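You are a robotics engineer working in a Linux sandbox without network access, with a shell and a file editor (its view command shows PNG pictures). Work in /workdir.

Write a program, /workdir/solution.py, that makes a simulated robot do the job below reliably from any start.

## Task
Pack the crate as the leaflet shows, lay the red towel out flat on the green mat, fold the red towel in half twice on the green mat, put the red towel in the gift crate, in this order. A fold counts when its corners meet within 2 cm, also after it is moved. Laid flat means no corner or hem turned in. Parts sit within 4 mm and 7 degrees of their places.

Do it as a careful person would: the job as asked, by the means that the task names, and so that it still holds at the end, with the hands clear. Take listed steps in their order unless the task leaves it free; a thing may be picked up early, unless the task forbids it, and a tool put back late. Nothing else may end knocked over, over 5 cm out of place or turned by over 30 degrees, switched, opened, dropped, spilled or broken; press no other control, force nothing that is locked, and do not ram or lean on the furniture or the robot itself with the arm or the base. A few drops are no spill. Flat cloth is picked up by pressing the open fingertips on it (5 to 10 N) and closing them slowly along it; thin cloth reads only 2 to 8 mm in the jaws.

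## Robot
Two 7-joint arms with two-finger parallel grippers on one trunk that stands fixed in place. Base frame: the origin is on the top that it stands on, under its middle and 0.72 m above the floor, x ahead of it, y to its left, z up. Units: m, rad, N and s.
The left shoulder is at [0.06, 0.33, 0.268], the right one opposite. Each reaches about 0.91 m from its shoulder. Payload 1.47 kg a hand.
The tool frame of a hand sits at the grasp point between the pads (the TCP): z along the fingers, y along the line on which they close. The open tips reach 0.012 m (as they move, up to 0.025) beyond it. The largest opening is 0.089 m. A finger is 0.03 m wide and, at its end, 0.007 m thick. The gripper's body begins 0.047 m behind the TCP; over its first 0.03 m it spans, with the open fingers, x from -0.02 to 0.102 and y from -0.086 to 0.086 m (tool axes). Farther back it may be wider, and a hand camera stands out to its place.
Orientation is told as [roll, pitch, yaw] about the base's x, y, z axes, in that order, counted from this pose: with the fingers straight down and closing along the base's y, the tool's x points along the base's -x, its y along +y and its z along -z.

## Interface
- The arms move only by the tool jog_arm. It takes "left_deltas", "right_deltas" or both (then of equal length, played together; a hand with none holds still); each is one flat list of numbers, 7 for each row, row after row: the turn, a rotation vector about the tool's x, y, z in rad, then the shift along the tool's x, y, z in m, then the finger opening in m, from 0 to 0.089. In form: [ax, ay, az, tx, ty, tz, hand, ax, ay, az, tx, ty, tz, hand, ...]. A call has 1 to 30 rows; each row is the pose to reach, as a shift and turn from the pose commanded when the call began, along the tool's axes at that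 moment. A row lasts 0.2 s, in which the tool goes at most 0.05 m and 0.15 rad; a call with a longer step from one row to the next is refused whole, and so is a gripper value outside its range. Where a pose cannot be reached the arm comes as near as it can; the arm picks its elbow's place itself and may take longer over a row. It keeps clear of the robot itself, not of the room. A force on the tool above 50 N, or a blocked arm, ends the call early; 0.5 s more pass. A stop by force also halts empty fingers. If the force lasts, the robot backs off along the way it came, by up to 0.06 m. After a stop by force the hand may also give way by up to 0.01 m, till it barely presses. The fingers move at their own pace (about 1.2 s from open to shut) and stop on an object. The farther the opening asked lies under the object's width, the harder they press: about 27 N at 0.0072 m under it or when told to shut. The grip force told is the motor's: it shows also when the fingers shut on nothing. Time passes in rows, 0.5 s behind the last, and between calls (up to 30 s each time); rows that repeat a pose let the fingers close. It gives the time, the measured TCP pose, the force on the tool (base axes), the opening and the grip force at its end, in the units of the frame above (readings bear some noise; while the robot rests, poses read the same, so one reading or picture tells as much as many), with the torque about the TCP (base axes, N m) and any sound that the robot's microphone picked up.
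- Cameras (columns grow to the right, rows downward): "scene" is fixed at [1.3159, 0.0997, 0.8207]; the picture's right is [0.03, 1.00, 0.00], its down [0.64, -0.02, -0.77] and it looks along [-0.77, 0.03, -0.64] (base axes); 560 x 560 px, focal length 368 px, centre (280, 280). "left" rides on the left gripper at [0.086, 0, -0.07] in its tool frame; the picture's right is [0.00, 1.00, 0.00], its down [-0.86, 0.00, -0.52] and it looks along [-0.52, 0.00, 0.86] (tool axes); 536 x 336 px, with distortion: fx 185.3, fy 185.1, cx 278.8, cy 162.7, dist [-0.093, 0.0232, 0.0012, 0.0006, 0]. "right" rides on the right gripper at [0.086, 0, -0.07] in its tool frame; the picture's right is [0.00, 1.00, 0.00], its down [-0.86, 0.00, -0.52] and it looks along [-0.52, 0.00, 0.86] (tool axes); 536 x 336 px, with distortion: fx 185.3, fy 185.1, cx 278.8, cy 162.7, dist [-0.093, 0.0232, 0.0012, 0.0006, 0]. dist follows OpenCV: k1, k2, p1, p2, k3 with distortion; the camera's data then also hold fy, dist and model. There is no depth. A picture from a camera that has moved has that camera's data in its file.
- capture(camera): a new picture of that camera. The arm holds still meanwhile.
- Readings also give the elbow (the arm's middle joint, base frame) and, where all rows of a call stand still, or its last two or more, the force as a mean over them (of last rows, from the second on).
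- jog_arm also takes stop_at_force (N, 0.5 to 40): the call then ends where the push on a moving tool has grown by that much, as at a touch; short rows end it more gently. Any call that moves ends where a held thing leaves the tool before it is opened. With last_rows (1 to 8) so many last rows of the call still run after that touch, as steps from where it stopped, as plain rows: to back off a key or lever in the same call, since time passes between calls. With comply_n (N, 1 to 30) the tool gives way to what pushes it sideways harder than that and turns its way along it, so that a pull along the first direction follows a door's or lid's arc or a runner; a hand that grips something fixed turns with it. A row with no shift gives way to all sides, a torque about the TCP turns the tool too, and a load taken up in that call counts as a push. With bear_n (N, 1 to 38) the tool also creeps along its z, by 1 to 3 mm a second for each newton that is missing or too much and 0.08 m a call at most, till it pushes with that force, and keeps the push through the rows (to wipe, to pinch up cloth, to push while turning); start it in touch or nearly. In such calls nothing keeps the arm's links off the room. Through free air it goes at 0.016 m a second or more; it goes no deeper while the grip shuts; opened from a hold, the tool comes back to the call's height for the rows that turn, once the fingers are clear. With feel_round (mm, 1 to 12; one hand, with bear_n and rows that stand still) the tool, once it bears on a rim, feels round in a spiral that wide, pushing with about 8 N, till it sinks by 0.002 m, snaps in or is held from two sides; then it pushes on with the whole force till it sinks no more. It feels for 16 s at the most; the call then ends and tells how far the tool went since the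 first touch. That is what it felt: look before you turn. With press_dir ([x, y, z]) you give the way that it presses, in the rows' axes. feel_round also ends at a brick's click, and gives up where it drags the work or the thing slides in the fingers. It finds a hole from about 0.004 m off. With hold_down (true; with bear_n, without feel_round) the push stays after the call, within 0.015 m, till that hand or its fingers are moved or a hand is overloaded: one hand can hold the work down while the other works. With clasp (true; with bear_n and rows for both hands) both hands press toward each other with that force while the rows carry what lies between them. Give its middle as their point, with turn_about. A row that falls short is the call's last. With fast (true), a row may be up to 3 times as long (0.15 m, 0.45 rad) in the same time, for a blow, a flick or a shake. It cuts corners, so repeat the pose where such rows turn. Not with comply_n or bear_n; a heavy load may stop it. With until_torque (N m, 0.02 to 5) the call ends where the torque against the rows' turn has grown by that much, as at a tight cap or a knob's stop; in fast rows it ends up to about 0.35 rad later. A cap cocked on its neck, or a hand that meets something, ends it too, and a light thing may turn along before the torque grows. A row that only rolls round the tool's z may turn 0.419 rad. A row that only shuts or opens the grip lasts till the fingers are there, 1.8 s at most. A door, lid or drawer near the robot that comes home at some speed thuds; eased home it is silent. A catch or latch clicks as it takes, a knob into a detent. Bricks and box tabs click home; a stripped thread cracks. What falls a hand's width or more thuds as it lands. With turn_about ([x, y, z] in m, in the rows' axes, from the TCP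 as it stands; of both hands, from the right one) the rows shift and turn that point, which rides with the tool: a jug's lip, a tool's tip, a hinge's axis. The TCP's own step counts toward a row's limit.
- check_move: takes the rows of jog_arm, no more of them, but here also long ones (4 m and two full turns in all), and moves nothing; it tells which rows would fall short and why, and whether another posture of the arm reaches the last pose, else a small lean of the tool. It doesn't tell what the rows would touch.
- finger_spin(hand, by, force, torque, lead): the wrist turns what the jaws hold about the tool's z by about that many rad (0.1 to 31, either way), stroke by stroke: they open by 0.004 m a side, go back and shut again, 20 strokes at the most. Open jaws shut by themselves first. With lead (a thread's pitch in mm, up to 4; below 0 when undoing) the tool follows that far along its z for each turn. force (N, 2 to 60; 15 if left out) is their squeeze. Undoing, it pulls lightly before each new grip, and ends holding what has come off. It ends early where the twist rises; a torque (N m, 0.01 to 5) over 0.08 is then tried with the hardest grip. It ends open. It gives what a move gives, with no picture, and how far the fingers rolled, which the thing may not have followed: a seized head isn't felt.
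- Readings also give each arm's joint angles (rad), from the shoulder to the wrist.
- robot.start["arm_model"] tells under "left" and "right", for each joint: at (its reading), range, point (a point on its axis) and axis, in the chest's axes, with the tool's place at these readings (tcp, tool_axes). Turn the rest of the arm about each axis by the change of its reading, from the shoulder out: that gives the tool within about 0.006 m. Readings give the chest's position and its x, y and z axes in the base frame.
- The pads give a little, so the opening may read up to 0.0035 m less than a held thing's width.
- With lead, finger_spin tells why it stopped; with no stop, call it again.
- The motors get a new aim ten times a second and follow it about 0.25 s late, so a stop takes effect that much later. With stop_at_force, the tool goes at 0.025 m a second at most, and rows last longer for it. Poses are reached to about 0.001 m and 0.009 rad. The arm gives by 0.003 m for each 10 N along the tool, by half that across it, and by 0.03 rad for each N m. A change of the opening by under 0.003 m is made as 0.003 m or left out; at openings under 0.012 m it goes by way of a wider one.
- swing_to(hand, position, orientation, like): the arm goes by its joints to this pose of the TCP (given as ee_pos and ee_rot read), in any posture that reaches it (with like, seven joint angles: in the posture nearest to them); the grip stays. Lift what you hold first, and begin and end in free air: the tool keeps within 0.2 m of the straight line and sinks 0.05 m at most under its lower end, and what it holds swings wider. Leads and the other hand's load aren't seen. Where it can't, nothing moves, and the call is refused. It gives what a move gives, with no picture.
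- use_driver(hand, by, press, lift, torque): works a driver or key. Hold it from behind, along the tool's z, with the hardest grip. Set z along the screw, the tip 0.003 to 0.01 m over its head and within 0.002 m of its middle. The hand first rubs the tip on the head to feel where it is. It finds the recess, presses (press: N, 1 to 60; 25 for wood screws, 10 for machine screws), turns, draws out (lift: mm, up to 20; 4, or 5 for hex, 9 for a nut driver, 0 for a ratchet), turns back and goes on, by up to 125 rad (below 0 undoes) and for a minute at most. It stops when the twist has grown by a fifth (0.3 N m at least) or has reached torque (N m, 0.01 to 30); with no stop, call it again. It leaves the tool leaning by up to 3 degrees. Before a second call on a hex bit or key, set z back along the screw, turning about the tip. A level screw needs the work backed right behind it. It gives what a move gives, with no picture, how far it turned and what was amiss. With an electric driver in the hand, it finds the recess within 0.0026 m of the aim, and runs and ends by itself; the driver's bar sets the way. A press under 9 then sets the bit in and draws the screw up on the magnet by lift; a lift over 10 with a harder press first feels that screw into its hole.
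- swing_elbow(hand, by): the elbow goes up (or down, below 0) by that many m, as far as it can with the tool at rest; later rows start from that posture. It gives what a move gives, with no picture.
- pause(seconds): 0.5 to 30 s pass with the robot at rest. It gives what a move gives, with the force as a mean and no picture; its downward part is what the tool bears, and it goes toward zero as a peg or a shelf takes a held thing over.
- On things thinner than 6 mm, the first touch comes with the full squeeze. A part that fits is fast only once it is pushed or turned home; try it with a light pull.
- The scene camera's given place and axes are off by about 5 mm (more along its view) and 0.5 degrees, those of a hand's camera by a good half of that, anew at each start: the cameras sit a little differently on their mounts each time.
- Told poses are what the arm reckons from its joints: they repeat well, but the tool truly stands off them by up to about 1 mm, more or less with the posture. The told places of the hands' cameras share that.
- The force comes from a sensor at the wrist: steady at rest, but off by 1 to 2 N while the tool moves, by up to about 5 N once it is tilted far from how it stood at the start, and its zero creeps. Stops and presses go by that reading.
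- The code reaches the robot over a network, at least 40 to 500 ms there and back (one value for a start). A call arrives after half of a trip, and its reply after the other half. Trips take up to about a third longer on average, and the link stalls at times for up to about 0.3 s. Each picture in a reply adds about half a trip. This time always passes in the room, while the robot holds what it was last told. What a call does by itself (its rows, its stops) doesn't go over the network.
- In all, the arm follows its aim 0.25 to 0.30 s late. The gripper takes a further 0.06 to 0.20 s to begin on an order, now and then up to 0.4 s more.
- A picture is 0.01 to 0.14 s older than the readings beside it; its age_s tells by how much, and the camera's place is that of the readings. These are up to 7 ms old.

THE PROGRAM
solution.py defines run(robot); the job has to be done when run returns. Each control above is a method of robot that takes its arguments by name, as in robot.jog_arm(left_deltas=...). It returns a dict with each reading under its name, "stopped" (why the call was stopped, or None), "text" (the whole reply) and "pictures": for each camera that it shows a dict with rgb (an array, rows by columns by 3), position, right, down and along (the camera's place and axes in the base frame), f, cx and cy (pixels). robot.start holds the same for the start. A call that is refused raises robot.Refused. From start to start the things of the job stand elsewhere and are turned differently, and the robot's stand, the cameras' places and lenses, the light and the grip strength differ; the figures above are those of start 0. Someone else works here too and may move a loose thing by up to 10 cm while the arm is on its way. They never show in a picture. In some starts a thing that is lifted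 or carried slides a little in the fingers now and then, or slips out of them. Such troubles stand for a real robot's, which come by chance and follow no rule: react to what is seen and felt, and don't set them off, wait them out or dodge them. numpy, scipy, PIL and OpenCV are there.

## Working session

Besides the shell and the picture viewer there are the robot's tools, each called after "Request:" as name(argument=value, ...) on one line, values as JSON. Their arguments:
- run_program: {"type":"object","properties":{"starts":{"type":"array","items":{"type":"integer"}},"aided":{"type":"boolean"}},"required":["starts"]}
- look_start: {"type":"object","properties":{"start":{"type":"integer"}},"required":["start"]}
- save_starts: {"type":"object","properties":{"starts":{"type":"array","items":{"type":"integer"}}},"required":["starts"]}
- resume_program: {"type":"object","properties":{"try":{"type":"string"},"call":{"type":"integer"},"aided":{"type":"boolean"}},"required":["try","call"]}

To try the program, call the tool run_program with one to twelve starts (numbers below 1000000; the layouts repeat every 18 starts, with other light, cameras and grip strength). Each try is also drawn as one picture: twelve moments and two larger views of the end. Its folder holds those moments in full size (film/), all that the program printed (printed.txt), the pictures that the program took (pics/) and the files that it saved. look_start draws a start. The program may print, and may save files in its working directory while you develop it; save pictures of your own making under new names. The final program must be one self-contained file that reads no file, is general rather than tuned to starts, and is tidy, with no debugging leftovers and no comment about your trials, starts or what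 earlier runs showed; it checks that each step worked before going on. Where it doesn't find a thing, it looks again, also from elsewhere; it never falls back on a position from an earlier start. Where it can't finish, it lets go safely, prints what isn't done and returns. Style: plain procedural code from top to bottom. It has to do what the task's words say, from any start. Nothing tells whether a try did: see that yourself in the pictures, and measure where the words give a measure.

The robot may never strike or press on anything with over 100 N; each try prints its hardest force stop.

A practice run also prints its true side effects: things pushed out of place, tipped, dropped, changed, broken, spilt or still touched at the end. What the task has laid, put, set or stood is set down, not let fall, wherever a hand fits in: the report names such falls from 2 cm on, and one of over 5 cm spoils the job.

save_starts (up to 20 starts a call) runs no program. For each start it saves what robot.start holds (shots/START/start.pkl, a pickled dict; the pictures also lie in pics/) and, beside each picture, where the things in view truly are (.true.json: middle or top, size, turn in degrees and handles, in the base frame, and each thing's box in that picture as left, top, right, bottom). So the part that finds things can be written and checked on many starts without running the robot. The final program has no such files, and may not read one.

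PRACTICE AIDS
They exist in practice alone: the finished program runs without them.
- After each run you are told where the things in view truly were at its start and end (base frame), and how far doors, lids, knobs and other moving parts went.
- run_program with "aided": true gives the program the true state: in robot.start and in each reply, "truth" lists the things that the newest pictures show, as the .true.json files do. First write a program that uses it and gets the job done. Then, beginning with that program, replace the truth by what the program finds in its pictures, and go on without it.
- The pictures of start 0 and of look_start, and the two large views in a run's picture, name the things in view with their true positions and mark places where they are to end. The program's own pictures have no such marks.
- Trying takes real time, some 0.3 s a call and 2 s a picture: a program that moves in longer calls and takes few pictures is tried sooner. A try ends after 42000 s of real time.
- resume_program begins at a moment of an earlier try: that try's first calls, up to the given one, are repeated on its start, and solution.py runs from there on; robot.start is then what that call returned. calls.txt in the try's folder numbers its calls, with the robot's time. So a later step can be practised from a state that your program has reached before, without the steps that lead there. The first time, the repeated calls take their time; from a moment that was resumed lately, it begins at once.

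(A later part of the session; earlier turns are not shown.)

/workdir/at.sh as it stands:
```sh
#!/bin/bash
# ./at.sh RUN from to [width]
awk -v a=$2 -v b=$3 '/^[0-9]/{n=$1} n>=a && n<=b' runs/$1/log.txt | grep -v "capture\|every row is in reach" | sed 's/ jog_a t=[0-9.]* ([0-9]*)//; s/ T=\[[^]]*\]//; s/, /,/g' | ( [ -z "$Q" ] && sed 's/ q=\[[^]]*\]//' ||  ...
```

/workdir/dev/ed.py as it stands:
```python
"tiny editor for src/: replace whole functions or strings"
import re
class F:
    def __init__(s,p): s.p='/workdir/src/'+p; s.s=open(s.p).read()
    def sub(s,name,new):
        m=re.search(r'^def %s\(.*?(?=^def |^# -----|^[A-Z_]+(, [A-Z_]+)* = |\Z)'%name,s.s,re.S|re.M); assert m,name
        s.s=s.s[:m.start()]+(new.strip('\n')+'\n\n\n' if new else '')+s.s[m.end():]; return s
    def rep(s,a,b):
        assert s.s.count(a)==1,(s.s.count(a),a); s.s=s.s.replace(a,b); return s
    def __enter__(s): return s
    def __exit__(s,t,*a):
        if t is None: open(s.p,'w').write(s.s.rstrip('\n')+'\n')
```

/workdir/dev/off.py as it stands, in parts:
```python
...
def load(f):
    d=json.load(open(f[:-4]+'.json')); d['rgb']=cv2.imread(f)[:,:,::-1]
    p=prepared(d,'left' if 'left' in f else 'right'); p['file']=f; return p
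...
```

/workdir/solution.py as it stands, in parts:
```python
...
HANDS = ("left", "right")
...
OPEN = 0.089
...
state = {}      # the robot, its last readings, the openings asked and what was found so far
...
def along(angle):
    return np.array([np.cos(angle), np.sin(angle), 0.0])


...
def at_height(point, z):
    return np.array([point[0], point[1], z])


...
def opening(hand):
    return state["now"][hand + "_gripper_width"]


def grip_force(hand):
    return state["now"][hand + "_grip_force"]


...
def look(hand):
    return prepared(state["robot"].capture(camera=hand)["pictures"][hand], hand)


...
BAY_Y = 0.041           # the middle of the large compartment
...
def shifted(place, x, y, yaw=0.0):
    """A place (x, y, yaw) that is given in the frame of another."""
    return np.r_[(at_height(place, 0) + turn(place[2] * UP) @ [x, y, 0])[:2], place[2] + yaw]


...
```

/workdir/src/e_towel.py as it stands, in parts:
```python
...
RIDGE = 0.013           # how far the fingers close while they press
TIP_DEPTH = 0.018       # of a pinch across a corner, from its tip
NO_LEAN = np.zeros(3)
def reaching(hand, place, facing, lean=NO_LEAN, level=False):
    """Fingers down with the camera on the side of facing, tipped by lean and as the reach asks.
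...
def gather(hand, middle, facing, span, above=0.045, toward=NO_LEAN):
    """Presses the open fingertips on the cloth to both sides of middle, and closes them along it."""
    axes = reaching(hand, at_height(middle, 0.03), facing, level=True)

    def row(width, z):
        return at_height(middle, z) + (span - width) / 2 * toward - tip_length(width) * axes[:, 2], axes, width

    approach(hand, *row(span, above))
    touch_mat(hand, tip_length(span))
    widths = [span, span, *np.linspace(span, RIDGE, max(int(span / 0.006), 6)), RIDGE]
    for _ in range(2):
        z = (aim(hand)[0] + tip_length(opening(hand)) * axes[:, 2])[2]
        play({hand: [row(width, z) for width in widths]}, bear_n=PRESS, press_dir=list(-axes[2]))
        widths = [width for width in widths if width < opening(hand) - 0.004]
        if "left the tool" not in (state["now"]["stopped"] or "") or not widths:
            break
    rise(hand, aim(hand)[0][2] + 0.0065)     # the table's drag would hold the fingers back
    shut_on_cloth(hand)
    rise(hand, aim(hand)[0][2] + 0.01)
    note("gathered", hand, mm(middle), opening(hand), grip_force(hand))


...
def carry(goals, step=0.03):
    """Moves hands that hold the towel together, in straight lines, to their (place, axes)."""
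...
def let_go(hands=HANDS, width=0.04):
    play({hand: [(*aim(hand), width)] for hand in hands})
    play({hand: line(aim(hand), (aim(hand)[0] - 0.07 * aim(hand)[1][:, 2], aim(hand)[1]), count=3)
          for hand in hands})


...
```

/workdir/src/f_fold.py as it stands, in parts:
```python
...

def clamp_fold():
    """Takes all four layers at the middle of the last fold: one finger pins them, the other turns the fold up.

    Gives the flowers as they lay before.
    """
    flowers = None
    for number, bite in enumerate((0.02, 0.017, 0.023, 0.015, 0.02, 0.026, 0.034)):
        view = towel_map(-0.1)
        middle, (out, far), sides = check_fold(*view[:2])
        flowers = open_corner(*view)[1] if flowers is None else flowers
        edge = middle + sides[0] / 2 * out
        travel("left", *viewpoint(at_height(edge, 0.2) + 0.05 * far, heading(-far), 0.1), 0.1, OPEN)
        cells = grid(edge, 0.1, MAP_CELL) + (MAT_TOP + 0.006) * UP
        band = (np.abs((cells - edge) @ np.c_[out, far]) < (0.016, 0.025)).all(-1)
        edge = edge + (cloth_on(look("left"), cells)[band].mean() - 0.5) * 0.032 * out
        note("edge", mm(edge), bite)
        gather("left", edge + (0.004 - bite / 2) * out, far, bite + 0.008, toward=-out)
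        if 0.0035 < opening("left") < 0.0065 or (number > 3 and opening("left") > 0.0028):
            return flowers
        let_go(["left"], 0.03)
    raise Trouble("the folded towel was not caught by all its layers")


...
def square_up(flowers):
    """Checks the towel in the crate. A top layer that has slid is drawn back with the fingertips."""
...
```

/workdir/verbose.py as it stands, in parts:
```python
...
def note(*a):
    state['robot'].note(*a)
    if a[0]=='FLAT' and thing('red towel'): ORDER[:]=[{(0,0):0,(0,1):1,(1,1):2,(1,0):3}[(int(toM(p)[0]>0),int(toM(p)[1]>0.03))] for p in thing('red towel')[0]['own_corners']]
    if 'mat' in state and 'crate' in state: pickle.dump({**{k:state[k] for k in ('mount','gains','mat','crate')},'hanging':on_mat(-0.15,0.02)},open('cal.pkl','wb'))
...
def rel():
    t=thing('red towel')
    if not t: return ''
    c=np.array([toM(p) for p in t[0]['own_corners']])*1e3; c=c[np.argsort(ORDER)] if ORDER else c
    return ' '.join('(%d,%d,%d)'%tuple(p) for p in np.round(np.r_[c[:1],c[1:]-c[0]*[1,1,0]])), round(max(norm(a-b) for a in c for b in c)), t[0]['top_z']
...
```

```bash
cd /workdir && sed -n 330,612p src/e_towel.py
```

```text
    cloth = cloth_on(picture, plane)
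    if cloth.sum() < 200 or plane[cloth][:, 2].max() < eye[2] - 0.05:
        return []
    apart = np.linalg.norm(plane - top, axis=-1) * cloth
    tips = (apart == ndimage.maximum_filter(apart, 11)) & (apart > apart.max() - 0.05)
    return list(plane[tips][np.argsort(-apart[tips])])


def matched_point(pictures, seen):
    """Moves a point along the last picture's line of sight to where all show the same pattern round it."""
    eye = camera(pictures[-1])[0]
    offsets = grid((0, 0), 0.04, MAP_CELL).reshape(-1, 3)
    patch = seen + offsets[:, :1] * np.cross(UP, unit(seen - eye)) + offsets[:, 1:2] * UP
    scales = np.arange(0.45, 1.55, 0.01)
    patches = eye + scales[:, None, None] * (patch - eye)
    reds = [sample(cv2.GaussianBlur(coloured(picture, "red") * 1.0, (0, 0), 2.5), project(picture, patches))
            for picture in pictures]
    weights = np.exp(-(offsets ** 2).sum(1) / (2 * 0.016 ** 2))
    unlike = sum((red - reds[-1]) ** 2 @ weights for red in reds[:-1])
    return eye + scales[np.argmin(unlike)] * (seen - eye)


def lowest_corner():
    """Lowers the hanging towel till its end is in front of the right hand, and finds that corner."""
    ahead, aside = along(pointing("right")), along(pointing("right") + np.pi / 2)
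    view = hanging_place(HANGING_END) - 0.17 * ahead
    travel("right", view, level_hand("right"), 0.0, OPEN)
    for _ in range(4):
        tips = hanging_tips(look("right"), pose("left")[0])
        down = min(tips[0][2] - HANGING_END if tips else 0.12, aim("left")[0][2] - HANGING_END - 0.2)
        if down < 0.025:
            break
        carry({"left": (aim("left")[0] - down * UP, aim("left")[1])}, step=0.015)
    top, pictures = pose("left")[0], []
    for side in (-0.05, 0.05, 0.0):
        move("right", view + side * aside)
        pictures.append(look("right"))
    tips = hanging_tips(pictures[-1], top)
    if not tips:
        raise Trouble("the towel does not hang from the hand")
    return max((matched_point(pictures, tip) for tip in tips), key=lambda tip: norm(tip - top))


def take_lowest():
    """Takes the lowest corner of the towel that the left hand holds up; gives the length between."""
    for _ in range(3):
        state["now"] = state["robot"].pause(seconds=2.0)
        tip = lowest_corner()
        length = norm(pose("left")[0] - tip)
        note("lowest", mm(tip), length, corners())
        if length < 0.28:
            raise Trouble("the towel hangs in a bunch")
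        grip = tip + 0.012 * UP
        lean = np.interp(grip[2], [0.33, 0.41, 0.5], [1.1, 1.4, 1.6])     # keeps the wrist above the leaflet
        before = grip - 0.09 * along(pointing("right"))
        move("right", before, level_hand("right", lean))
        move("right", grip, step=0.02)
        shut_on_cloth("right")
        if holds_cloth("right"):
            return length
        move("right", before, width=OPEN)
    raise Trouble("the hanging corner was missed")


def pinch_corner(hand, tip, inward):
    """Takes a corner by its two hems. The left camera looks away from its base, the right one at the cloth."""
    facing = inward * np.sign(inward @ (tip - SHOULDER[hand])) if hand == "left" else inward
    pinch(hand, tip + TIP_DEPTH * inward, facing, 0.075, above=0.07)


def take_free_corner(cells, cloth, picture):
    """The left hand takes the point of the outline that is most like a corner lying alone on the mat."""
    pictures, middle = [picture, towel_map(0.12)[2]], cells[cloth].mean(0)

    def doubt(corner):
        tip, inward, misfit = corner
        return (height_at(tip + 0.012 * inward, pictures) + 0.07 * misfit - 0.1 * norm(tip - middle)
                + 0.01 * times_tried(tip))

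    free = [corner for corner in right_angles(cells, cloth) if can_pinch("left", corner[0] + TIP_DEPTH * corner[1])]
    if not free:
        inner = cells[cv2.erode(cloth.astype(np.uint8), disc(5)) > 0]
        nearest = min(inner, key=lambda cell: norm(cell - on_mat(0, 0.05)))
        free = [(nearest, unit(middle - on_mat(0, 0.05)), 1.0)]
    tip, inward, _ = min(free, key=doubt)
    state["tried"].append(tip)
    pinch_corner("left", tip, inward)


def lay_down(right, direction, length, drop, last=0.0):
    """Trails the towel, which hangs down by drop, toward the robot, till right is only last away.

    One that is not laid out in full lands farther off, so that its lower hem is still drawn smooth.
    """
    back = np.cross(direction, UP)
    path = (drop, drop + 0.1, 0.03), (drop, drop, 0.02), (0.05, 0.065, 0.02)
    if last:
        path = (drop + 0.055, drop + 0.1, 0.03), (drop + 0.055, drop, 0.02), (0.2, 0.17, 0.02), (last, 0.16, 0.02)
    for far, z, step in (*path, (last, 0.038, 0.012)):
        hold_out(at_height(right + far * back, z), direction, length, step)
    note("laid", corners())


def lay_by_diagonal(view):
    """Hangs the towel up by a corner, takes the lowest one too, and lays it down doubled between them.

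    The right hand keeps its corner.
    """
    start, end, slant = (-0.22, -0.1), (-0.235, -0.175), way(1, 0)
    if base_in_way():
        start, end, slant = (-0.28, -0.07), (-0.125, -0.22), way(0.64, 0.77)
    take_free_corner(*view)
    travel("left", hanging_place(0.87), level_hand("left", 1.55), 0.5)
    length = take_lowest()
    hold_out(on_mat(*start, 0.38), slant, max(length - 0.07, 0.25), facings=(-slant, slant))
    lay_down(on_mat(*end), slant, tighten() - 0.022, 0.22)
    let_go(["left"], 0.05)
    back_off("left")


def arms_clear(right, left):
    """Whether the right hand gets to its place without coming under the left arm."""
    arm = at_height(left - SHOULDER["left"], 0)
    out = at_height(right - SHOULDER["left"], 0)
    return norm(out - np.clip(out @ arm / (arm @ arm), 0, 1) * arm) > 0.15 and np.cross(out, arm)[2] > 0


def open_hem(cells, cloth, picture):
    """The ends, right and left, of the best long hem that no other layer covers, and the way across it."""
    flowers, corners_seen = flowers_on(cells, cloth, picture), right_angles(cells, cloth)
    ends = {hand: [end for end in corners_seen if can_pinch(hand, end[0] + TIP_DEPTH * end[1])
                   and times_tried(end[0]) < 2] for hand in HANDS}
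    if holds_cloth("right"):
        held = at_height(aim("right")[0], cells[0, 0, 2])
        ends["right"] = [end for end in ends["right"] if norm(end[0] - held) > 0.1]
        ends["right"].append((held, unit(cells[cloth].mean(0) - held), None))
    best, least = None, 0.5
    for right, left in product(ends["right"], ends["left"]):
        length, hem = norm(left[0] - right[0]), unit(left[0] - right[0])
        if 0.29 < length < 0.41 and min(right[1] @ hem, -left[1] @ hem) > 0.3 and arms_clear(right[0], left[0]):
            across = np.cross(UP, hem) * np.sign(np.cross(hem, right[1] + left[1])[2])
            share = row_share(flowers, right[0], left[0], across)
            far = ((right[0] + left[0]) / 2 - on_mat(0, 0)) @ way(-0.5, 0.87)
            doubt = 0.7 * (1 - share) + left[2] + (right[2] or 0.13) + 1.5 * max(0, 0.375 - length) - 0.8 * far
            note("pair", mm(right[0]), mm(left[0]), round(share, 2), round(doubt, 2)) if share > 0.5 else 0
            if share > 0.65 and doubt < least:
                best, least = (right, left, across), doubt
    return best


def flat_hem(right, left):
    """Whether a hem lies at its full length between two clean corners."""
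    return (norm(left[0] - right[0]) > TOWEL[0] - 0.016 and max(left[2], right[2] or 1.0) < 0.15
            and abs(left[1] @ right[1]) < 0.4)


def lay_by_hem(right, left, across):
    """Hangs the towel up by a long hem and lays it down, which leaves the other long hem flat and free.

    Taken by such a flat hem, it is laid in its place on the mat; else askew, where both hands reach.
    """
    length, hem, flat = norm(left[0] - right[0]), unit(left[0] - right[0]), flat_hem(right, left)
    note("hem", mm(right[0]), mm(left[0]), flat)
    state["tried"] += [left[0]]
    if holds_cloth("right") and right[2]:
        let_go(["right"])
    for hand, (tip, inward, misfit), side in (("left", left, -1), ("right", right, 1)):
        if flat:
            pinch(hand, tip + 0.017 * side * hem + 0.014 * across, side * hem, 0.04)
        elif misfit:
            pinch_corner(hand, tip, inward)
    carry({hand: raised(hand, *aim(hand), 0.2) for hand in HANDS})
    state["tried"] = []
    if flat:
        hold_out(on_mat(-0.19, -0.02, 0.36), way(0.93, 0.37), length - 0.048)
        length = tighten(0.005) - 0.001
        lay_down(on_mat(-0.008 - length / 2, -0.075), way(1, 0.03), length, 0.258)
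    else:
        hold_out(on_mat(-0.2, -0.06, 0.43), way(0.75, 0.66), length - 0.05)
        end, slant = ((-0.1, -0.215), 0.4) if base_in_way() else ((-0.175, -0.195), 0.1)
        lay_down(on_mat(*end), unit(way(1, slant)), tighten() - 0.01, 0.255, 0.09)
    let_go(width=0.05)
    back_off("left")
    stand_by("right")


def smooth_corner(hand, corner, inward, facing):
    """Strokes a corner's tip outward with the shut fingers and pats it down."""
    axes = reaching(hand, at_height(corner, 0.03), facing)
    lowest = 0.007 * abs(axes[2, 1]) + 0.015 * abs(axes[2, 0])

    def above(depth, gap):
        return at_height(corner + depth * inward, MAT_TOP + lowest + gap) - tip_length(0) * axes[:, 2]

    approach(hand, above(0.13, 0.06), axes, 0.0)
    move(hand, above(0.11, 0.005), step=0.015)
    move(hand, above(0.008, 0.004), step=0.01)
    descend(hand, above(0, -0.008)[2], 3.0, step=0.001)
    move(hand, aim(hand)[0] - 0.06 * axes[:, 2])
    note("smoothed", hand, mm(corner), corners())


def smooth_hem(right, left, across):
    """Strokes out the left end of a hem, which is apt to curl."""
    hem = unit(left[0] - right[0])
    missing, inward = np.clip(TOWEL[0] - norm(left[0] - right[0]), 0.0, 0.035), unit(0.4 * across - hem)
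    smooth_corner("left", left[0] + missing * hem + 0.008 * across, inward, -inward)


def smooth_corners(cells, cloth, gaps):
    """Strokes out the corners that are amiss."""
    middle, axes, _ = frame_of(cells, cloth)
    far = np.percentile((cells[cloth] - middle) @ axes[1], 98.5) + 0.004
    for side, end in CORNERS[gaps > 0.85 * FLAT_GAPS]:
        corner = middle + side * (TOWEL[0] / 2 - 0.008) * axes[0] + (far - (end < 0) * TOWEL[1]) * axes[1]
        hand = "right" if side < 0 and (end < 0 or not base_in_way()) else "left"
        inward = -unit(end * axes[1] + 0.3 * side * axes[0])
        while distance_of(hand, corner) < 0.09:
            corner = corner + 0.002 * inward
        smooth_corner(hand, corner, inward, axes[1])
        back_off(hand)
        if hand == "right":
            stand_by(hand)


def corner_gaps(cells, cloth):
    """How much is missing from each corner of the towel's outline or, at a near one, from its width."""
    middle, axes, sides = frame_of(cells, cloth)
    gaps = []
    for signs in CORNERS:
        out = signs * ((cells[cloth] - middle) @ axes.T) - sides / 2
        width = np.clip(1 - abs(out[:, 0] + 0.028) / 0.02, 0, 1).sum() * MAP_CELL ** 2 / 0.02
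        out = out[(out > -0.06).all(1)]
        gap = (out.max(0).sum() - out.sum(1).max()) / 2 ** 0.5 if len(out) else 1.0
        gaps.append(max(gap, (signs[1] < 0) * (TOWEL[1] - width)))
    return np.array(gaps)


def spread_out(cells, cloth, short):
    """Whether the towel lies on the mat as a rectangle that lacks no more than short of its length and width."""
    middle, _, sides = frame_of(cells, cloth)
    full = cloth.sum() * MAP_CELL ** 2 / sides.prod()
    if full > 0.9: note("spread", mm(middle), sides, round(full, 3), corner_gaps(cells, cloth))
    extent = np.abs((cells[cloth] - on_mat(0, 0)) @ np.c_[way(1, 0), way(0, 1)]).max(0)
    return (sides > TOWEL - short).all() and full > 0.95 and (extent < np.array(MAT_SIZE) / 2 + 0.015).all()


def lay_out():
    """Goes on spreading the towel till it lies flat; gives its map."""
    smoothed, lays, troubled = 0, 0, False
    for _ in range(ROUNDS):
        try:
            if troubled:
                put_down()
            troubled, held = False, holds_cloth("right")
            view = cells, cloth, _ = towel_map(0.03 if held else 0.0)
            if not held and spread_out(cells, cloth, np.array([0.02, 0.04])):
                gaps = np.where(CORNERS[:, 0] > 0, *(corner_gaps(*towel_map(aside)[:2]) for aside in (0.16, -0.16)))
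                note("gaps", gaps)
                if spread_out(cells, cloth, 0.016) and (gaps < FLAT_GAPS + 0.0016 * smoothed).all():
                    return view
                if smoothed < 2:
                    smoothed += 1
                    smooth_corners(cells, cloth, gaps)
                    continue
            hem = open_hem(*view)
            if hem and hem[0][2] and not flat_hem(*hem[:2]) and not smoothed:
                smoothed = 1
                smooth_hem(*hem)
                continue
            smoothed, lays = 0, lays + 1
            if hem and (lays < 5 or flat_hem(*hem[:2])):
                lay_by_hem(*hem)
            elif held:
                put_down()
            else:
                lays = 0
                lay_by_diagonal(view)
        except Trouble as trouble:
            print("Once more:", trouble)
            note("TROUBLE", trouble, corners())
            troubled = True
    raise Trouble("the towel could not be laid flat")
```

```bash
cd /workdir && cat verbose.py && cat dev/extra.py | head -50 && Q=1 ./at.sh 141_start1034 378 412 170; cat dev/t21.py
```

```text
"python verbose.py [minutes]: self-contained solution.py that keeps the notes and writes log.txt"
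import glob,sys
s='\n\n'.join(open(f).read() for f in sorted(glob.glob('/workdir/src/*.py')))
h=open('/workdir/dev/h.py').read(); spy=h[h.index('class Spy'):h.index('def source')]
spy=spy.replace("t=time.time(); s.n+=1","t=time.time(); s.n+=1\n            if t-T0[0]>%d: raise TimeoutError('practice time is up')"%(60*int(sys.argv[1])))
s+='''

import time,pickle,traceback
np.set_printoptions(precision=4,suppress=True,linewidth=170)
T0=[0]
'''+spy+'''
def note(*a):
    state['robot'].note(*a)
    if a[0]=='FLAT' and thing('red towel'): ORDER[:]=[{(0,0):0,(0,1):1,(1,1):2,(1,0):3}[(int(toM(p)[0]>0),int(toM(p)[1]>0.03))] for p in thing('red towel')[0]['own_corners']]
    if 'mat' in state and 'crate' in state: pickle.dump({**{k:state[k] for k in ('mount','gains','mat','crate')},'hanging':on_mat(-0.15,0.02)},open('cal.pkl','wb'))
def thing(name): return [t for t in state['robot'].truth or [] if t['name']==name]
def toM(p):
    d=np.array(p)-on_mat(0,0); return np.array([d@way(1,0),d@way(0,1),d[2]])
def mm(p): return '(%d,%d,%d)'%tuple(np.round(toM(p)*1e3))
def corners():
    t=thing('red towel')
    return (' '.join(map(mm,t[0]['own_corners'])),t[0]['lies_open'],t[0]['top_z']) if t else ''
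def rel():
    t=thing('red towel')
    if not t: return ''
    c=np.array([toM(p) for p in t[0]['own_corners']])*1e3; c=c[np.argsort(ORDER)] if ORDER else c
    return ' '.join('(%d,%d,%d)'%tuple(p) for p in np.round(np.r_[c[:1],c[1:]-c[0]*[1,1,0]])), round(max(norm(a-b) for a in c for b in c)), t[0]['top_z']
ORDER=[]
def part(name): return [(t['centre'],t['yaw'],t['tilt'],t['foot_top_z'][0]) for t in thing(name.replace("first ","").replace("second ",""))]
job=run
def run(robot):
    T0[0]=time.time()
    try: job(Spy(robot))
    except Exception as e:
        print('CRASH',repr(e)); note('FAILED',repr(e),[(x.name,x.lineno) for x in traceback.extract_tb(e.__traceback__)][1:7])
    note('END',round((time.time()-T0[0])/60),'min',time.strftime('%H:%M'))
'''
if len(sys.argv)>2: s+='\nimport os,re\nSTART=int((re.findall(r"start(\\d+)",os.getcwd()) or [0])[-1])\n'+open(sys.argv[2]).read()
open('/workdir/solution.py','w').write(s)
def see(tag):
    look("left"); note("SEE", tag, rel(), opening("left"))
def clamp_fold(depth, span):
    middle, (out, far), sides = check_fold(*towel_map(-0.1)[:2])
    edge = middle + sides[0] / 2 * out
    travel("left", *viewpoint(at_height(edge, 0.2) + 0.05 * far, heading(-far), 0.1), 0.1, OPEN)
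    cells = grid(edge, 0.1, MAP_CELL) + (MAT_TOP + 0.006) * UP
    band = (np.abs((cells - edge) @ np.c_[out, far]) < (0.016, 0.025)).all(-1)
    seen = edge + (cloth_on(look("left"), cells)[band].mean() - 0.5) * 0.032 * out
    note("edge", mm(edge), mm(seen), depth, span)
    gather("left", seen - depth * out, far, span, toward=-out)
    see("clamped")
    return opening("left") > 0.003
def stow():
    look_at_crate(crate_view)
    for bite in [(0.008, 0.03), (0.013, 0.042), (0.018, 0.052), (0.022, 0.06)][START % 2 == 0:]:
        if clamp_fold(*bite):
            break
        let_go(["left"], 0.03)
    else:
        raise Trouble("the folded towel was not caught by all its layers")
    for x, z, lean, step in ((0.295, 0.06, 0.1, 0.02), (0.185, 0.095, 0.25, 0.02), (0.065, 0.095, 0.25, 0.015), (0.02, 0.0875, 0.25, 0.012),
                             (-0.025, 0.08, 0.25, 0.012), (-0.072, 0.06, 0.1, 0.01), (-0.085, 0.046, 0.0, 0.008)):
        place, yaw = at_height(shifted(state["crate"], x, BAY_Y), z), state["crate"][2]
        carry({"left": (place, reaching("left", place, along(yaw + np.pi / 2), lean * along(yaw)))}, step)
        see(x)
    let_go(["left"], 0.036)
    see("free")
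    cells, cloth, off = bay_map()
    if not cloth.any() or (off[cloth] > (0.122, 0.1)).any(1).mean() > 0.01:
        raise Trouble("the towel does not lie in the crate")
    middle, (out, far), sides = check_fold(cells, cloth, (0.013, 0.018))
    if thing("red towel"):
        axes = reaching("left", at_height(middle, 0.03), far)
        def at(u, z): return at_height(middle + u * out + 0.025 * far, z + 0.025)
        travel("left", at(0.085, 0.06), axes, 0.1, 0.0)
        move("left", at(0.085, FLOOR + 0.012), step=0.01)
        move("left", at(-0.088, FLOOR + 0.010), step=0.008)
        note("force", force("left"))
        rise("left", 0.13)
        see("stroked")
        bay_map()
ATTEMPTS = 1
378 l n=23 p=[0.0288,0.6503,0.1328] r=[0.003,0.402,-2.354] F=[-0.2,0.1,0.5] w=0.0204 g=0.1 q=[-0.89,-0.9,-1.13,2.85,-0.71,0.69,-0.56]  
379 swing t=752.8 (1) l n=0 p=[0.0291,0.6501,0.1328] r=[0.002,0.402,-2.356] F=[0.1,0.5,0.6] w=0.0204 g=0.1 q=[-1.42,-0.55,-0.45,2.89,0.22,0.56,-1.23] {'by': 0.3} ['left h
380 pause t=754.4 (1) l n=0 p=[0.0291,0.6502,0.133] r=[0.002,0.402,-2.356] F=[0.0,0.3,0.5] w=0.0204 g=0.0 q=[-1.42,-0.55,-0.46,2.89,0.22,0.56,-1.23] {'seconds': 1.0} 
380 pause t=754.4 (1) r n=0 p=[0.3795,-0.4146,0.3397] r=[-0.004,0.004,2.885] F=[-0.1,0.1,0.1] w=0.0276 g=0.1 q=[0.02,-0.52,-0.21,2.19,-0.1,1.46,0.1] {'seconds': 1.0} 
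# crate [  37.0438  658.36   5493.5464] 0.86
382 l n=18 p=[0.3387,0.2732,0.2723] r=[-0.004,0.202,-2.351] F=[0.4,0.4,0.4] w=0.0888 g=0.0 q=[-0.81,-1.19,0.75,2.54,0.61,1.47,0.38]  
383 swing t=760.3 (1) l n=0 p=[0.339,0.2734,0.2726] r=[-0.002,0.199,-2.351] F=[0.0,0.1,0.3] w=0.0888 g=0.0 q=[-0.02,-0.8,0.28,2.58,0.04,1.23,0.96] {'by': 0.3} ['left hand
384 pause t=761.9 (1) l n=0 p=[0.3389,0.2734,0.2728] r=[0.0,0.199,-2.349] F=[0.3,0.4,0.5] w=0.0888 g=0.1 q=[-0.03,-0.8,0.28,2.58,0.04,1.23,0.96] {'seconds': 1.0} 
384 pause t=761.9 (1) r n=0 p=[0.3795,-0.4145,0.3397] r=[-0.004,0.004,2.885] F=[-0.1,0.1,0.2] w=0.0276 g=0.0 q=[0.02,-0.52,-0.21,2.19,-0.1,1.46,0.1] {'seconds': 1.0} 
# map ('(-223,75,8) (-217,75,2) (-218,75,1) (-219,73,13)',0.26,0.019)
# FOLD (-119,19,0) [-0.0004 -0.0011] 1.0 [0.1379 0.1393 0.0045 0.0041] ('(-218,75,1) (1,1,2) (-6,0,8) (-1,-1,13)',12,0.019)
386 l n=5 p=[0.3023,0.3532,0.1219] r=[-0.002,0.096,-2.424] F=[0.6,0.0,0.4] w=0.0888 g=0.0 q=[-0.1,-0.78,0.06,3.02,-0.03,0.82,0.68]  
# edge (-22,26,0) 0.02
388 l n=3 p=[0.3284,0.3669,0.0698] r=[0.0,-0.002,-2.426] F=[0.3,0.4,0.7] w=0.0276 g=0.1 q=[-0.12,-0.37,-0.02,2.93,-0.01,0.58,0.58]  
389 l n=7 p=[0.3288,0.367,0.0397] r=[0.0,-0.002,-2.426] F=[0.4,0.2,0.4] w=0.0276 g=0.0 q=[-0.12,-0.24,-0.02,2.95,-0.01,0.43,0.58] {'stop_at_force': 3.0} 
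390 l n=16 p=[0.329,0.3672,0.0338] r=[0.002,-0.002,-2.427] F=[0.2,0.3,2.1] w=0.0276 g=0.1 q=[-0.12,-0.21,-0.02,2.95,-0.0,0.4,0.58] {'stop_at_force': 3.0} ["stopped in row
391 l n=9 p=[0.3341,0.3609,0.0332] r=[0.0,-0.002,-2.424] F=[-0.1,1.1,5.5] w=0.0123 g=0.1 q=[-0.11,-0.19,-0.01,2.94,0.0,0.4,0.6] {'bear_n': 6.5,'press_dir': [np.float64(-1
392 l n=1 p=[0.3336,0.3611,0.037] r=[-0.002,-0.004,-2.424] F=[0.4,0.0,0.6] w=0.0123 g=0.0 q=[-0.11,-0.21,-0.01,2.93,-0.0,0.42,0.6]  
393 l n=1 p=[0.3338,0.3611,0.0371] r=[-0.002,-0.004,-2.424] F=[0.4,0.0,0.4] w=0.0012 g=1.9 q=[-0.11,-0.21,-0.01,2.93,-0.0,0.42,0.6]  
394 l n=1 p=[0.3338,0.3611,0.037] r=[-0.002,-0.004,-2.424] F=[0.3,0.1,0.4] w=0.0069 g=0.1 q=[-0.11,-0.21,-0.01,2.93,-0.0,0.42,0.6]  
395 l n=1 p=[0.3338,0.3611,0.0371] r=[-0.002,-0.004,-2.424] F=[0.5,0.0,0.6] w=0.0012 g=17.2 q=[-0.11,-0.21,-0.01,2.93,-0.0,0.42,0.6]  
396 l n=1 p=[0.3333,0.3612,0.0471] r=[-0.002,-0.002,-2.424] F=[0.4,0.2,0.4] w=0.0012 g=17.9 q=[-0.11,-0.26,-0.0,2.93,-0.0,0.47,0.6]  
# gathered left (-28,26,0) 0.0012 17.9
397 l n=1 p=[0.3333,0.3612,0.047] r=[-0.002,-0.004,-2.424] F=[0.5,0.2,0.4] w=0.03 g=0.0 q=[-0.11,-0.26,-0.0,2.93,-0.0,0.47,0.6]  
398 l n=3 p=[0.3331,0.3609,0.117] r=[-0.002,-0.002,-2.424] F=[0.3,0.3,0.6] w=0.03 g=0.0 q=[-0.11,-0.52,-0.0,2.87,-0.0,0.8,0.61]  
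399 l n=6 p=[0.3359,0.2715,0.2743] r=[-0.002,0.204,-2.355] F=[-0.2,0.2,0.5] w=0.0888 g=0.0 q=[-0.03,-0.82,0.29,2.58,0.05,1.24,0.96]  
400 swing t=786.8 (1) l n=0 p=[0.3368,0.2713,0.2732] r=[0.0,0.201,-2.356] F=[0.5,0.0,0.6] w=0.0888 g=0.1 q=[0.13,-0.79,0.17,2.58,-0.06,1.24,1.06] {'by': 0.3} ['left hand 
401 pause t=788.4 (1) l n=0 p=[0.3368,0.2714,0.2733] r=[0.0,0.201,-2.356] F=[0.5,0.1,0.6] w=0.0888 g=0.1 q=[0.13,-0.79,0.17,2.58,-0.06,1.24,1.06] {'seconds': 1.0} 
401 pause t=788.4 (1) r n=0 p=[0.3796,-0.4146,0.3397] r=[-0.004,0.004,2.885] F=[-0.1,0.3,0.0] w=0.0276 g=0.1 q=[0.02,-0.52,-0.21,2.19,-0.1,1.46,0.1] {'seconds': 1.0} 
# map ('(-223,75,8) (-217,75,2) (-218,75,1) (-217,74,13)',0.26,0.021)
# FOLD (-119,19,0) [-0.001  -0.0005] 0.999 [0.1366 0.1401 0.0046 0.0036] ('(-218,75,1) (1,1,2) (-6,0,8) (1,-1,13)',12,0.021)
403 l n=5 p=[0.3016,0.3538,0.122] r=[-0.006,0.101,-2.428] F=[0.2,0.5,0.6] w=0.0888 g=0.0 q=[0.03,-0.78,-0.1,3.02,-0.18,0.84,0.79]  
# edge (-21,26,0) 0.017
405 l n=3 p=[0.3275,0.3693,0.0705] r=[-0.002,0.005,-2.427] F=[0.5,0.3,0.6] w=0.0249 g=0.0 q=[0.04,-0.39,-0.21,2.94,-0.15,0.59,0.68]  
406 l n=7 p=[0.3275,0.3687,0.0405] r=[-0.003,0.002,-2.428] F=[0.4,0.5,0.6] w=0.0249 g=0.1 q=[0.04,-0.25,-0.22,2.95,-0.14,0.44,0.67] {'stop_at_force': 3.0} 
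407 l n=16 p=[0.3278,0.3688,0.0344] r=[-0.002,0.002,-2.428] F=[-0.1,0.4,2.9] w=0.0249 g=0.0 q=[0.05,-0.22,-0.23,2.95,-0.13,0.41,0.66] {'stop_at_force': 3.0} ["stopped in 
408 l n=9 p=[0.332,0.3638,0.0335] r=[0.007,0.003,-2.429] F=[0.1,0.3,6.0] w=0.012 g=0.0 q=[0.07,-0.21,-0.22,2.95,-0.11,0.39,0.66] {'bear_n': 6.5,'press_dir': [np.float64(-
409 l n=1 p=[0.3304,0.3639,0.0376] r=[0.005,0.002,-2.429] F=[0.2,0.3,0.5] w=0.012 g=0.0 q=[0.06,-0.23,-0.22,2.95,-0.12,0.42,0.66]  
410 l n=1 p=[0.3312,0.3637,0.038] r=[0.004,0.002,-2.429] F=[0.5,0.4,0.7] w=0.0009 g=23.0 q=[0.06,-0.23,-0.22,2.94,-0.12,0.42,0.66]  
411 l n=1 p=[0.331,0.3639,0.0477] r=[0.004,0.002,-2.429] F=[0.4,0.1,0.6] w=0.0009 g=22.8 q=[0.05,-0.28,-0.22,2.94,-0.12,0.47,0.67]  
# gathered left (-26,26,0) 0.0009 22.8
412 l n=1 p=[0.3311,0.3639,0.0478] r=[0.005,0.002,-2.429] F=[0.3,0.3,0.5] w=0.03 g=0.1 q=[0.06,-0.28,-0.22,2.94,-0.12,0.47,0.67]  
import glob,re,sys
for d in sorted(glob.glob('runs/*/log.txt')):
    L=open(d).read().split('\n'); out=[]; fold=None
    for i,l in enumerate(L):
        if l.startswith('# FOLD'): fold=l
        if l.startswith('# edge'):
            g=next((x for x in L[i:i+40] if x.startswith('# gathered')),'')
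            zs=[re.search(r'p=\[[^,]*,[^,]*, ?([^\]]*)\]',x).group(1) for x in L[i:i+14] if 'bear_n' in x or ('stop_at_force' in x and 'stopped in' in x)]
            ex=re.search(r'\[\s*(\S+)',fold).group(1) if fold else ''
            rel=re.search(r"\('(.*)'",fold).group(1) if fold and "('" in fold else ''
            out.append(f"{l[7:]} ex{ex} -> {' '.join(g.split()[-2:])} z{zs[:2]} {rel if not out else ''}")
    if out: print(d.split('/')[1]); [print('   ',o) for o in out[:4]]
```

```bash
cd /workdir && grep -n 'state\["[a-z]*"\]' -o -h src/*.py | sed 's/.*://' | sort | uniq -c; grep -n 'state\["places"\]' src/*.py; grep -n "^MAT_TOP\|^FLOOR\|^BAY_Y" src/*.py; python -c "
import pickle; print(pickle.load(open('runs/141_start1034/cal.pkl','rb')))"; python dev/t21.py | tail -60 | cut -c1-150
```

```text
      4 state["aim"]
      8 state["asked"]
      2 state["chance"]
     16 state["crate"]
      9 state["feet"]
      3 state["gains"]
     12 state["mat"]
      6 state["mount"]
     20 state["now"]
     14 state["places"]
     11 state["robot"]
      6 state["tried"]
src/a_motion.py:231:    rows += arc(hand, lifted, above, straight=bool(state["places"]) and grip_force(hand) > 5)
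src/d_pack.py:211:    state["places"].update(zip(BOARDS, (long, *shorts, greeting)))
src/d_pack.py:224:    place, foot = state["places"][name], state["feet"][name]
src/d_pack.py:355:    place = at_height(state["places"][name], state["feet"][name] + TINS[name][1] - TIN_GRIP_DEPTH)
src/d_pack.py:356:    others = [at_height(other, place[2]) for key, other in state["places"].items() if key != name]
src/d_pack.py:391:    axes, place, foot = leaning(yaw, lean), state["places"][name], state["feet"][name]
src/d_pack.py:479:            picture["free"] &= ~pixels_of(picture, part_outline(twin, state["feet"][twin]), state["places"][twin])
src/d_pack.py:594:    last_seen = aim(busy[0])[0] if busy else state["places"][name]
src/d_pack.py:609:        state["places"][name] = np.r_[middle[:2], heading(axes[:, 0])]
src/d_pack.py:620:    place, goal = state["places"][name], place_in_crate(name)
src/d_pack.py:648:    state["places"][name], state["feet"][name] = place_in_crate(name), SEATS[name]
src/d_pack.py:656:        state["places"][tin] = find(tin, lambda views: spot_tin(views, tin, (rack, 0.33)), pictures)
src/d_pack.py:657:        note("found", tin, state["places"][tin])
src/d_pack.py:667:    state["places"] = {}
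src/c_things.py:9:BAY_Y = 0.041           # the middle of the large compartment
{'mount': {'left': array([ 0.00291115,  0.00127093,  0.00471894, -0.00271758, -0.00620934,
        0.00188727]), 'right': array([0., 0., 0., 0., 0., 0.])}, 'gains': {'left': array([0.99782609, 1.        , 1.03543689]), 'right': array([1.07804878, 1.        , 0.96886792])}, 'mat': array([0.29090884, 0.36822926, 2.35983407]), 'crate': array([0.03590536, 0.65996624, 5.50106702]), 'hanging': array([0.41145076, 0.27674349, 0.003     ])}
130_start201
    (-24,19,0) (-27,19,0) ex0.0017 -> 0.0048 27.9 z['0.0318', '0.0319'] (-225,78,6) (7,-4,3) (7,-1,1) (1,1,9)
131_start1010
    (-21,23,0) (-22,22,0) ex-0.0004 -> 0.0 18.5 z['0.0328', '0.0323'] 
    (-21,23,0) (-23,23,0) ex-0.0001 -> 0.0 20.7 z['0.032', '0.0322'] 
131_start1011
    (-23,24,0) (-27,24,0) ex0.0002 -> 0.0044 28.0 z['0.0322', '0.0312'] 
131_start1014
    (-22,24,0) (-25,23,0) ex0.0039 -> 0.0043 19.7 z['0.0322', '0.032'] 
133_start1008
    (-21,24,0) (-22,24,0) 0.013 0.042 ex-0.0002 -> 0.0032 27.8 z['0.0307', '0.0317'] (-221,77,1) (1,-1,3) (-3,0,5) (1,1,13)
133_start1010
    (-20,25,0) (-21,25,0) 0.013 0.042 ex0.0003 -> 0.0122 20.9 z['0.0307', '0.0312'] (-219,76,1) (-3,-3,5) (-5,-1,7) (-1,2,12)
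133_start1014
    (-21,21,0) (-23,21,0) 0.013 0.042 ex0.0031 -> 0.0121 17.3 z['0.031', '0.0317'] (-219,77,1) (5,-16,3) (4,4,17) (3,4,24)
133_start1016
    (-22,22,0) (-25,22,0) 0.013 0.042 ex0.0016 -> 0.0032 28.2 z['0.0305', '0.031'] (-219,76,1) (-1,-1,5) (1,-2,6) (-4,0,10)
133_start1017
    (-22,21,0) (-25,21,0) 0.008 0.03 ex0.0023 -> 0.0047 23.4 z['0.0317', '0.0315'] (-216,74,1) (-6,-1,1) (-6,-8,10) (-4,-1,17)
133_start1020
    (-21,24,0) (-24,23,0) 0.013 0.042 ex0.0008 -> 0.0116 23.6 z['0.0305', '0.0312'] (-217,76,1) (-1,-3,4) (-5,-9,5) (-6,-5,10)
140_start1022
    (-23,21,0) 0.02 ex0.0027 -> 0.0041 27.7 z['0.0321', '0.0315'] (-219,75,1) (-6,-4,2) (-2,2,6) (-4,5,8)
140_start1023
    (-24,20,0) 0.02 ex-0.0009 -> 0.0043 27.4 z['0.0323', '0.0313'] (-218,75,1) (-2,-2,5) (23,-2,4) (-1,1,16)
140_start1024
    (-22,24,0) 0.02 ex-0.0004 -> 0.0036 27.6 z['0.0335', '0.0324'] (-217,75,1) (-6,0,3) (-2,-11,4) (-4,-2,10)
140_start1029
    (-23,24,0) 0.02 ex-0.001 -> 0.0033 28.4 z['0.0334', '0.0332'] (-217,74,1) (-4,1,3) (-3,-6,6) (-4,-2,17)
    (-23,24,0) 0.017 ex-0.001 -> 0.004 27.8 z['0.032', '0.031'] 
140_start1030
    (-26,19,0) 0.02 ex0.0015 -> 0.0045 27.8 z['0.0324', '0.0314'] (-217,77,1) (-2,-1,4) (-4,-4,5) (-8,-5,14)
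141_start1034
    (-22,26,0) 0.02 ex-0.0004 -> 0.0012 17.9 z['0.0338', '0.0332'] (-218,75,1) (1,1,2) (-6,0,8) (-1,-1,13)
    (-21,26,0) 0.017 ex-0.001 -> 0.0009 22.8 z['0.0344', '0.0335'] 
    (-21,26,0) 0.023 ex-0.001 -> 0.0021 23.1 z['0.0318', '0.0318'] 
    (-27,29,0) 0.015 ex-0.0024 -> 0.0021 22.8 z['0.0319', '0.0315'] 
141_start1035
    (-23,22,0) 0.02 ex-0.0001 -> 0.0009 26.3 z['0.0335', '0.0326'] (-219,76,1) (0,0,3) (-5,-1,4) (4,3,5)
    (-23,22,0) 0.017 ex-0.0004 -> 0.0012 25.7 z['0.0339', '0.033'] 
    (-23,23,0) 0.023 ex-0.0022 -> 0.0021 25.8 z['0.0318', '0.0319'] 
    (-29,22,0) 0.015 ex-0.0047 -> 0.0021 26.3 z['0.032', '0.0312'] 
141_start1036
    (-25,18,0) 0.02 ex0.0026 -> 0.0044 28.0 z['0.0318', '0.0313'] (-214,74,1) (-4,-1,6) (-4,1,8) (-9,1,10)
141_start1039
    (-24,23,0) 0.02 ex-0.0026 -> 0.0008 28.3 z['0.0325', '0.032'] (-222,75,1) (2,1,2) (-8,-16,8) (11,5,16)
    (-24,22,0) 0.017 ex-0.0024 -> 0.0008 27.8 z['0.0331', '0.0324'] 
    (-22,23,0) 0.023 ex-0.0025 -> 0.0019 28.1 z['0.0318', '0.0318'] 
    (-32,23,0) 0.015 ex-0.0055 -> 0.0019 21.6 z['0.0317', '0.0313'] 
141_start1040
    (-26,22,0) 0.02 ex0.0018 -> 0.0043 28.0 z['0.0323', '0.0311'] (-218,77,1) (-1,-5,2) (-8,-1,5) (-4,-1,13)
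```

```bash
cd /workdir && python - <<'E'
import sys
sys.path.insert(0,'dev')
from ed import F
with F('e_towel.py') as f:
    f.rep('''    """Presses the open fingertips on the cloth to both sides of middle, and closes them along it."""
    axes = reaching(hand, at_height(middle, 0.03), facing, level=True)
''','''    """Presses the open fingertips on the cloth to both sides of middle, and closes them along it.

    With toward, only one finger moves, that way; it is set lower than the other, like a scoop.
    """
    axes = reaching(hand, at_height(middle, 0.03), facing, SCOOP * toward, level=True)
''')
    f.rep('''TIP_DEPTH = 0.018 ''','''SCOOP = 0.14            # the lean of a hand whose one finger stands on the folded towel, the other beside it
TIP_DEPTH = 0.018 ''')
E
cat > dev/mkres.py <<'E'
"python dev/mkres.py RUN body.py : dev/extra.py for a resume"
import sys,pickle,numpy as np
c=pickle.load(open(f'/workdir/runs/{sys.argv[1]}/cal.pkl','rb')); c.pop('hanging')
s='array=np.array\nCAL='+repr(c)+'''
def job(robot):
    state.update(robot=robot, now=robot.start, aim={}, places={}, feet={}, tried=[], chance=np.random.default_rng(0), **CAL)
    state["asked"]={h:(0.0 if grip_force(h)>5 else min(OPEN,round(opening(h)+0.0003,3))) for h in HANDS}
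    body()
'''+open(sys.argv[2]).read()
open('/workdir/dev/extra.py','w').write(s)
E
cat > dev/body.py <<'E'
def body():
    flowers = clamp_fold()
    look("left"); note("SEE", "clamped", rel(), opening("left"))
    for x, z, lean, step in ((0.295, 0.06, 0.1, 0.015), (0.185, 0.095, 0.25, 0.02), (0.065, 0.095, 0.25, 0.015),
                             (-0.025, 0.08, 0.25, 0.012), (-0.072, 0.06, 0.1, 0.01), (-0.089, 0.046, 0.0, 0.008)):
        place, yaw = at_height(shifted(state["crate"], x, BAY_Y), z), state["crate"][2]
        carry({"left": (place, reaching("left", place, along(yaw + np.pi / 2), lean * along(yaw)))}, step)
        note("SEE", x, look("left") and rel(), opening("left"))
    let_go(["left"], 0.036)
    square_up(flowers)
E
sed -i 's/enumerate((0.02, 0.017, 0.023, 0.015, 0.02, 0.026, 0.034))/enumerate(BITES)/' src/f_fold.py && sed -i 's/^def clamp_fold():/BITES = (0.02, 0.017)\n\n\ndef clamp_fold():/' src/f_fold.py && python dev/mkres.py 141_start1034 dev/body.py && python verbose.py 40 dev/extra.py && python -c "import ast;ast.parse(open('solution.py').read())"; sed -n '/class Spy/,/def source/p' dev/h.py; sed -n '383,387p' runs/141_start1034/calls.txt | cut -c1-100
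```

```text
class Spy:
    def __init__(s,robot): s.r=robot; s.Refused=robot.Refused; s.start=robot.start; s.truth=robot.start.get('truth'); s.f=open('log.txt','a'); s.n=0
    def __getattr__(s,name):
        def call(**kw):
            t=time.time(); s.n+=1
            try: r=getattr(s.r,name)(**kw)
            except s.r.Refused as e:
                print(s.n,name,'REFUSED',e,file=s.f,flush=True); raise
            if 'truth' in r: s.truth=r['truth']
            if name=='capture': print(s.n,name,kw,file=s.f,flush=True); return r
            if name=='check_move': print(s.n,name,r['text'],file=s.f,flush=True); return r
            extra=[l for l in r['text'].split('\n') if not l.startswith(('time_s','left_','right_','chest','left joints','right joints'))]
            hs=[h for h in('left','right') if h+'_deltas' in kw or kw.get('hand')==h] or ['left','right']
            o={k:v for k,v in kw.items() if 'deltas' not in k and k not in('like','position','orientation','hand')}
            for h in hs:
                print(f"{s.n} {name[:5]} t={r['time_s']} ({time.time()-t:.0f}) {h[0]} n={len(kw.get(h+'_deltas',[]))//7} p={r[h+'_ee_pos']} r={r[h+'_ee_rot']} F={r[h+'_force']} T={r[h+'_ft_torque']} w={r[h+'_gripper_width']} g={r[h+'_grip_force']} q={np.round(r[h+'_joint angles'],2).tolist()}",o or '',extra or '',file=s.f,flush=True)
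            return r
        return call
    def note(s,*a): print('#',*a,file=s.f,flush=True)
def source(): return '\n\n'.join(open(f).read() for f in sorted(glob.glob('/workdir/src/*.py')))
383 760.3 s swing_elbow
384 761.9 s pause
385 762.0 s capture
386 763.7 s jog_arm
387 763.8 s capture
```

Request:
resume_program(try="141_start1034", call=384, aided=true)

```text
start 1034: the program ran to its end; ended at 843 s after 59 calls; force stops 0; side effects: none; picture: runs/142_start1034/film.png
truly, at the start (base frame, m): long divider middle [0.544, 0.057, 0.031], turned -135.0 degrees; short divider middle [0.47, 0.067, 0.031], turned -135.0 degrees; short divider middle [0.428, 0.11, 0.031], turned -135.0 degrees; greeting board middle [0.527, 0.166, 0.049], turned 135.0 degrees; tea tin middle [0.624, 0.257, 0.035], turned -10.0 degrees; candle tin middle [0.757, 0.058, 0.031], turned -79.0 degrees; cocoa tin middle [0.55, -0.033, 0.033], turned 14.0 degrees; red towel middle [0.258, 0.347, 0.027], its own corners [[0.285, 0.37, 0.005], [0.183, 0.369, 0.004], [0.299, 0.282, 0.043], [0.373, 0.28, 0.004]], 21% lying open; green mat top [0.29, 0.368, 0.003], turned 135.0 degrees; gift crate top [0.064, 0.686, 0.005], turned 135.0 degrees; gift crate leaflet middle [0.374, -0.138, 0.133], turned 139.0 degrees; gift crate middle [0.032, 0.654, 0.021], turned 135.0 degrees
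truly, at the end (base frame, m): long divider middle [-0.004, 0.621, 0.03], turned -45.0 degrees; short divider middle [-0.001, 0.57, 0.03], turned -135.0 degrees; short divider middle [-0.056, 0.624, 0.03], turned -135.0 degrees; greeting board middle [-0.066, 0.558, 0.065], turned -45.0 degrees; tea tin middle [0.025, 0.535, 0.04], turned 132.0 degrees; candle tin middle [-0.032, 0.593, 0.036], turned 77.0 degrees; cocoa tin middle [-0.089, 0.647, 0.038], turned -175.0 degrees; red towel middle [0.064, 0.693, 0.009], its own corners [[0.179, 0.672, 0.013], [0.174, 0.674, 0.008], [0.174, 0.674, 0.006], [0.168, 0.676, 0.02]], 26% lying open; green mat top [0.29, 0.368, 0.003], turned 135.0 degrees; gift crate top [0.064, 0.69, 0.005], turned 135.0 degrees; gift crate middle [0.032, 0.658, 0.021], turned 135.0 degrees; gift crate leaflet middle [0.374, -0.138, 0.133], turned 139.0 degrees; square stamp middle [-0.29, 0.375, 0.016], turned -33.0 degrees; oblong stamp middle [-0.346, 0.431, 0.016], turned 25.0 degrees
```

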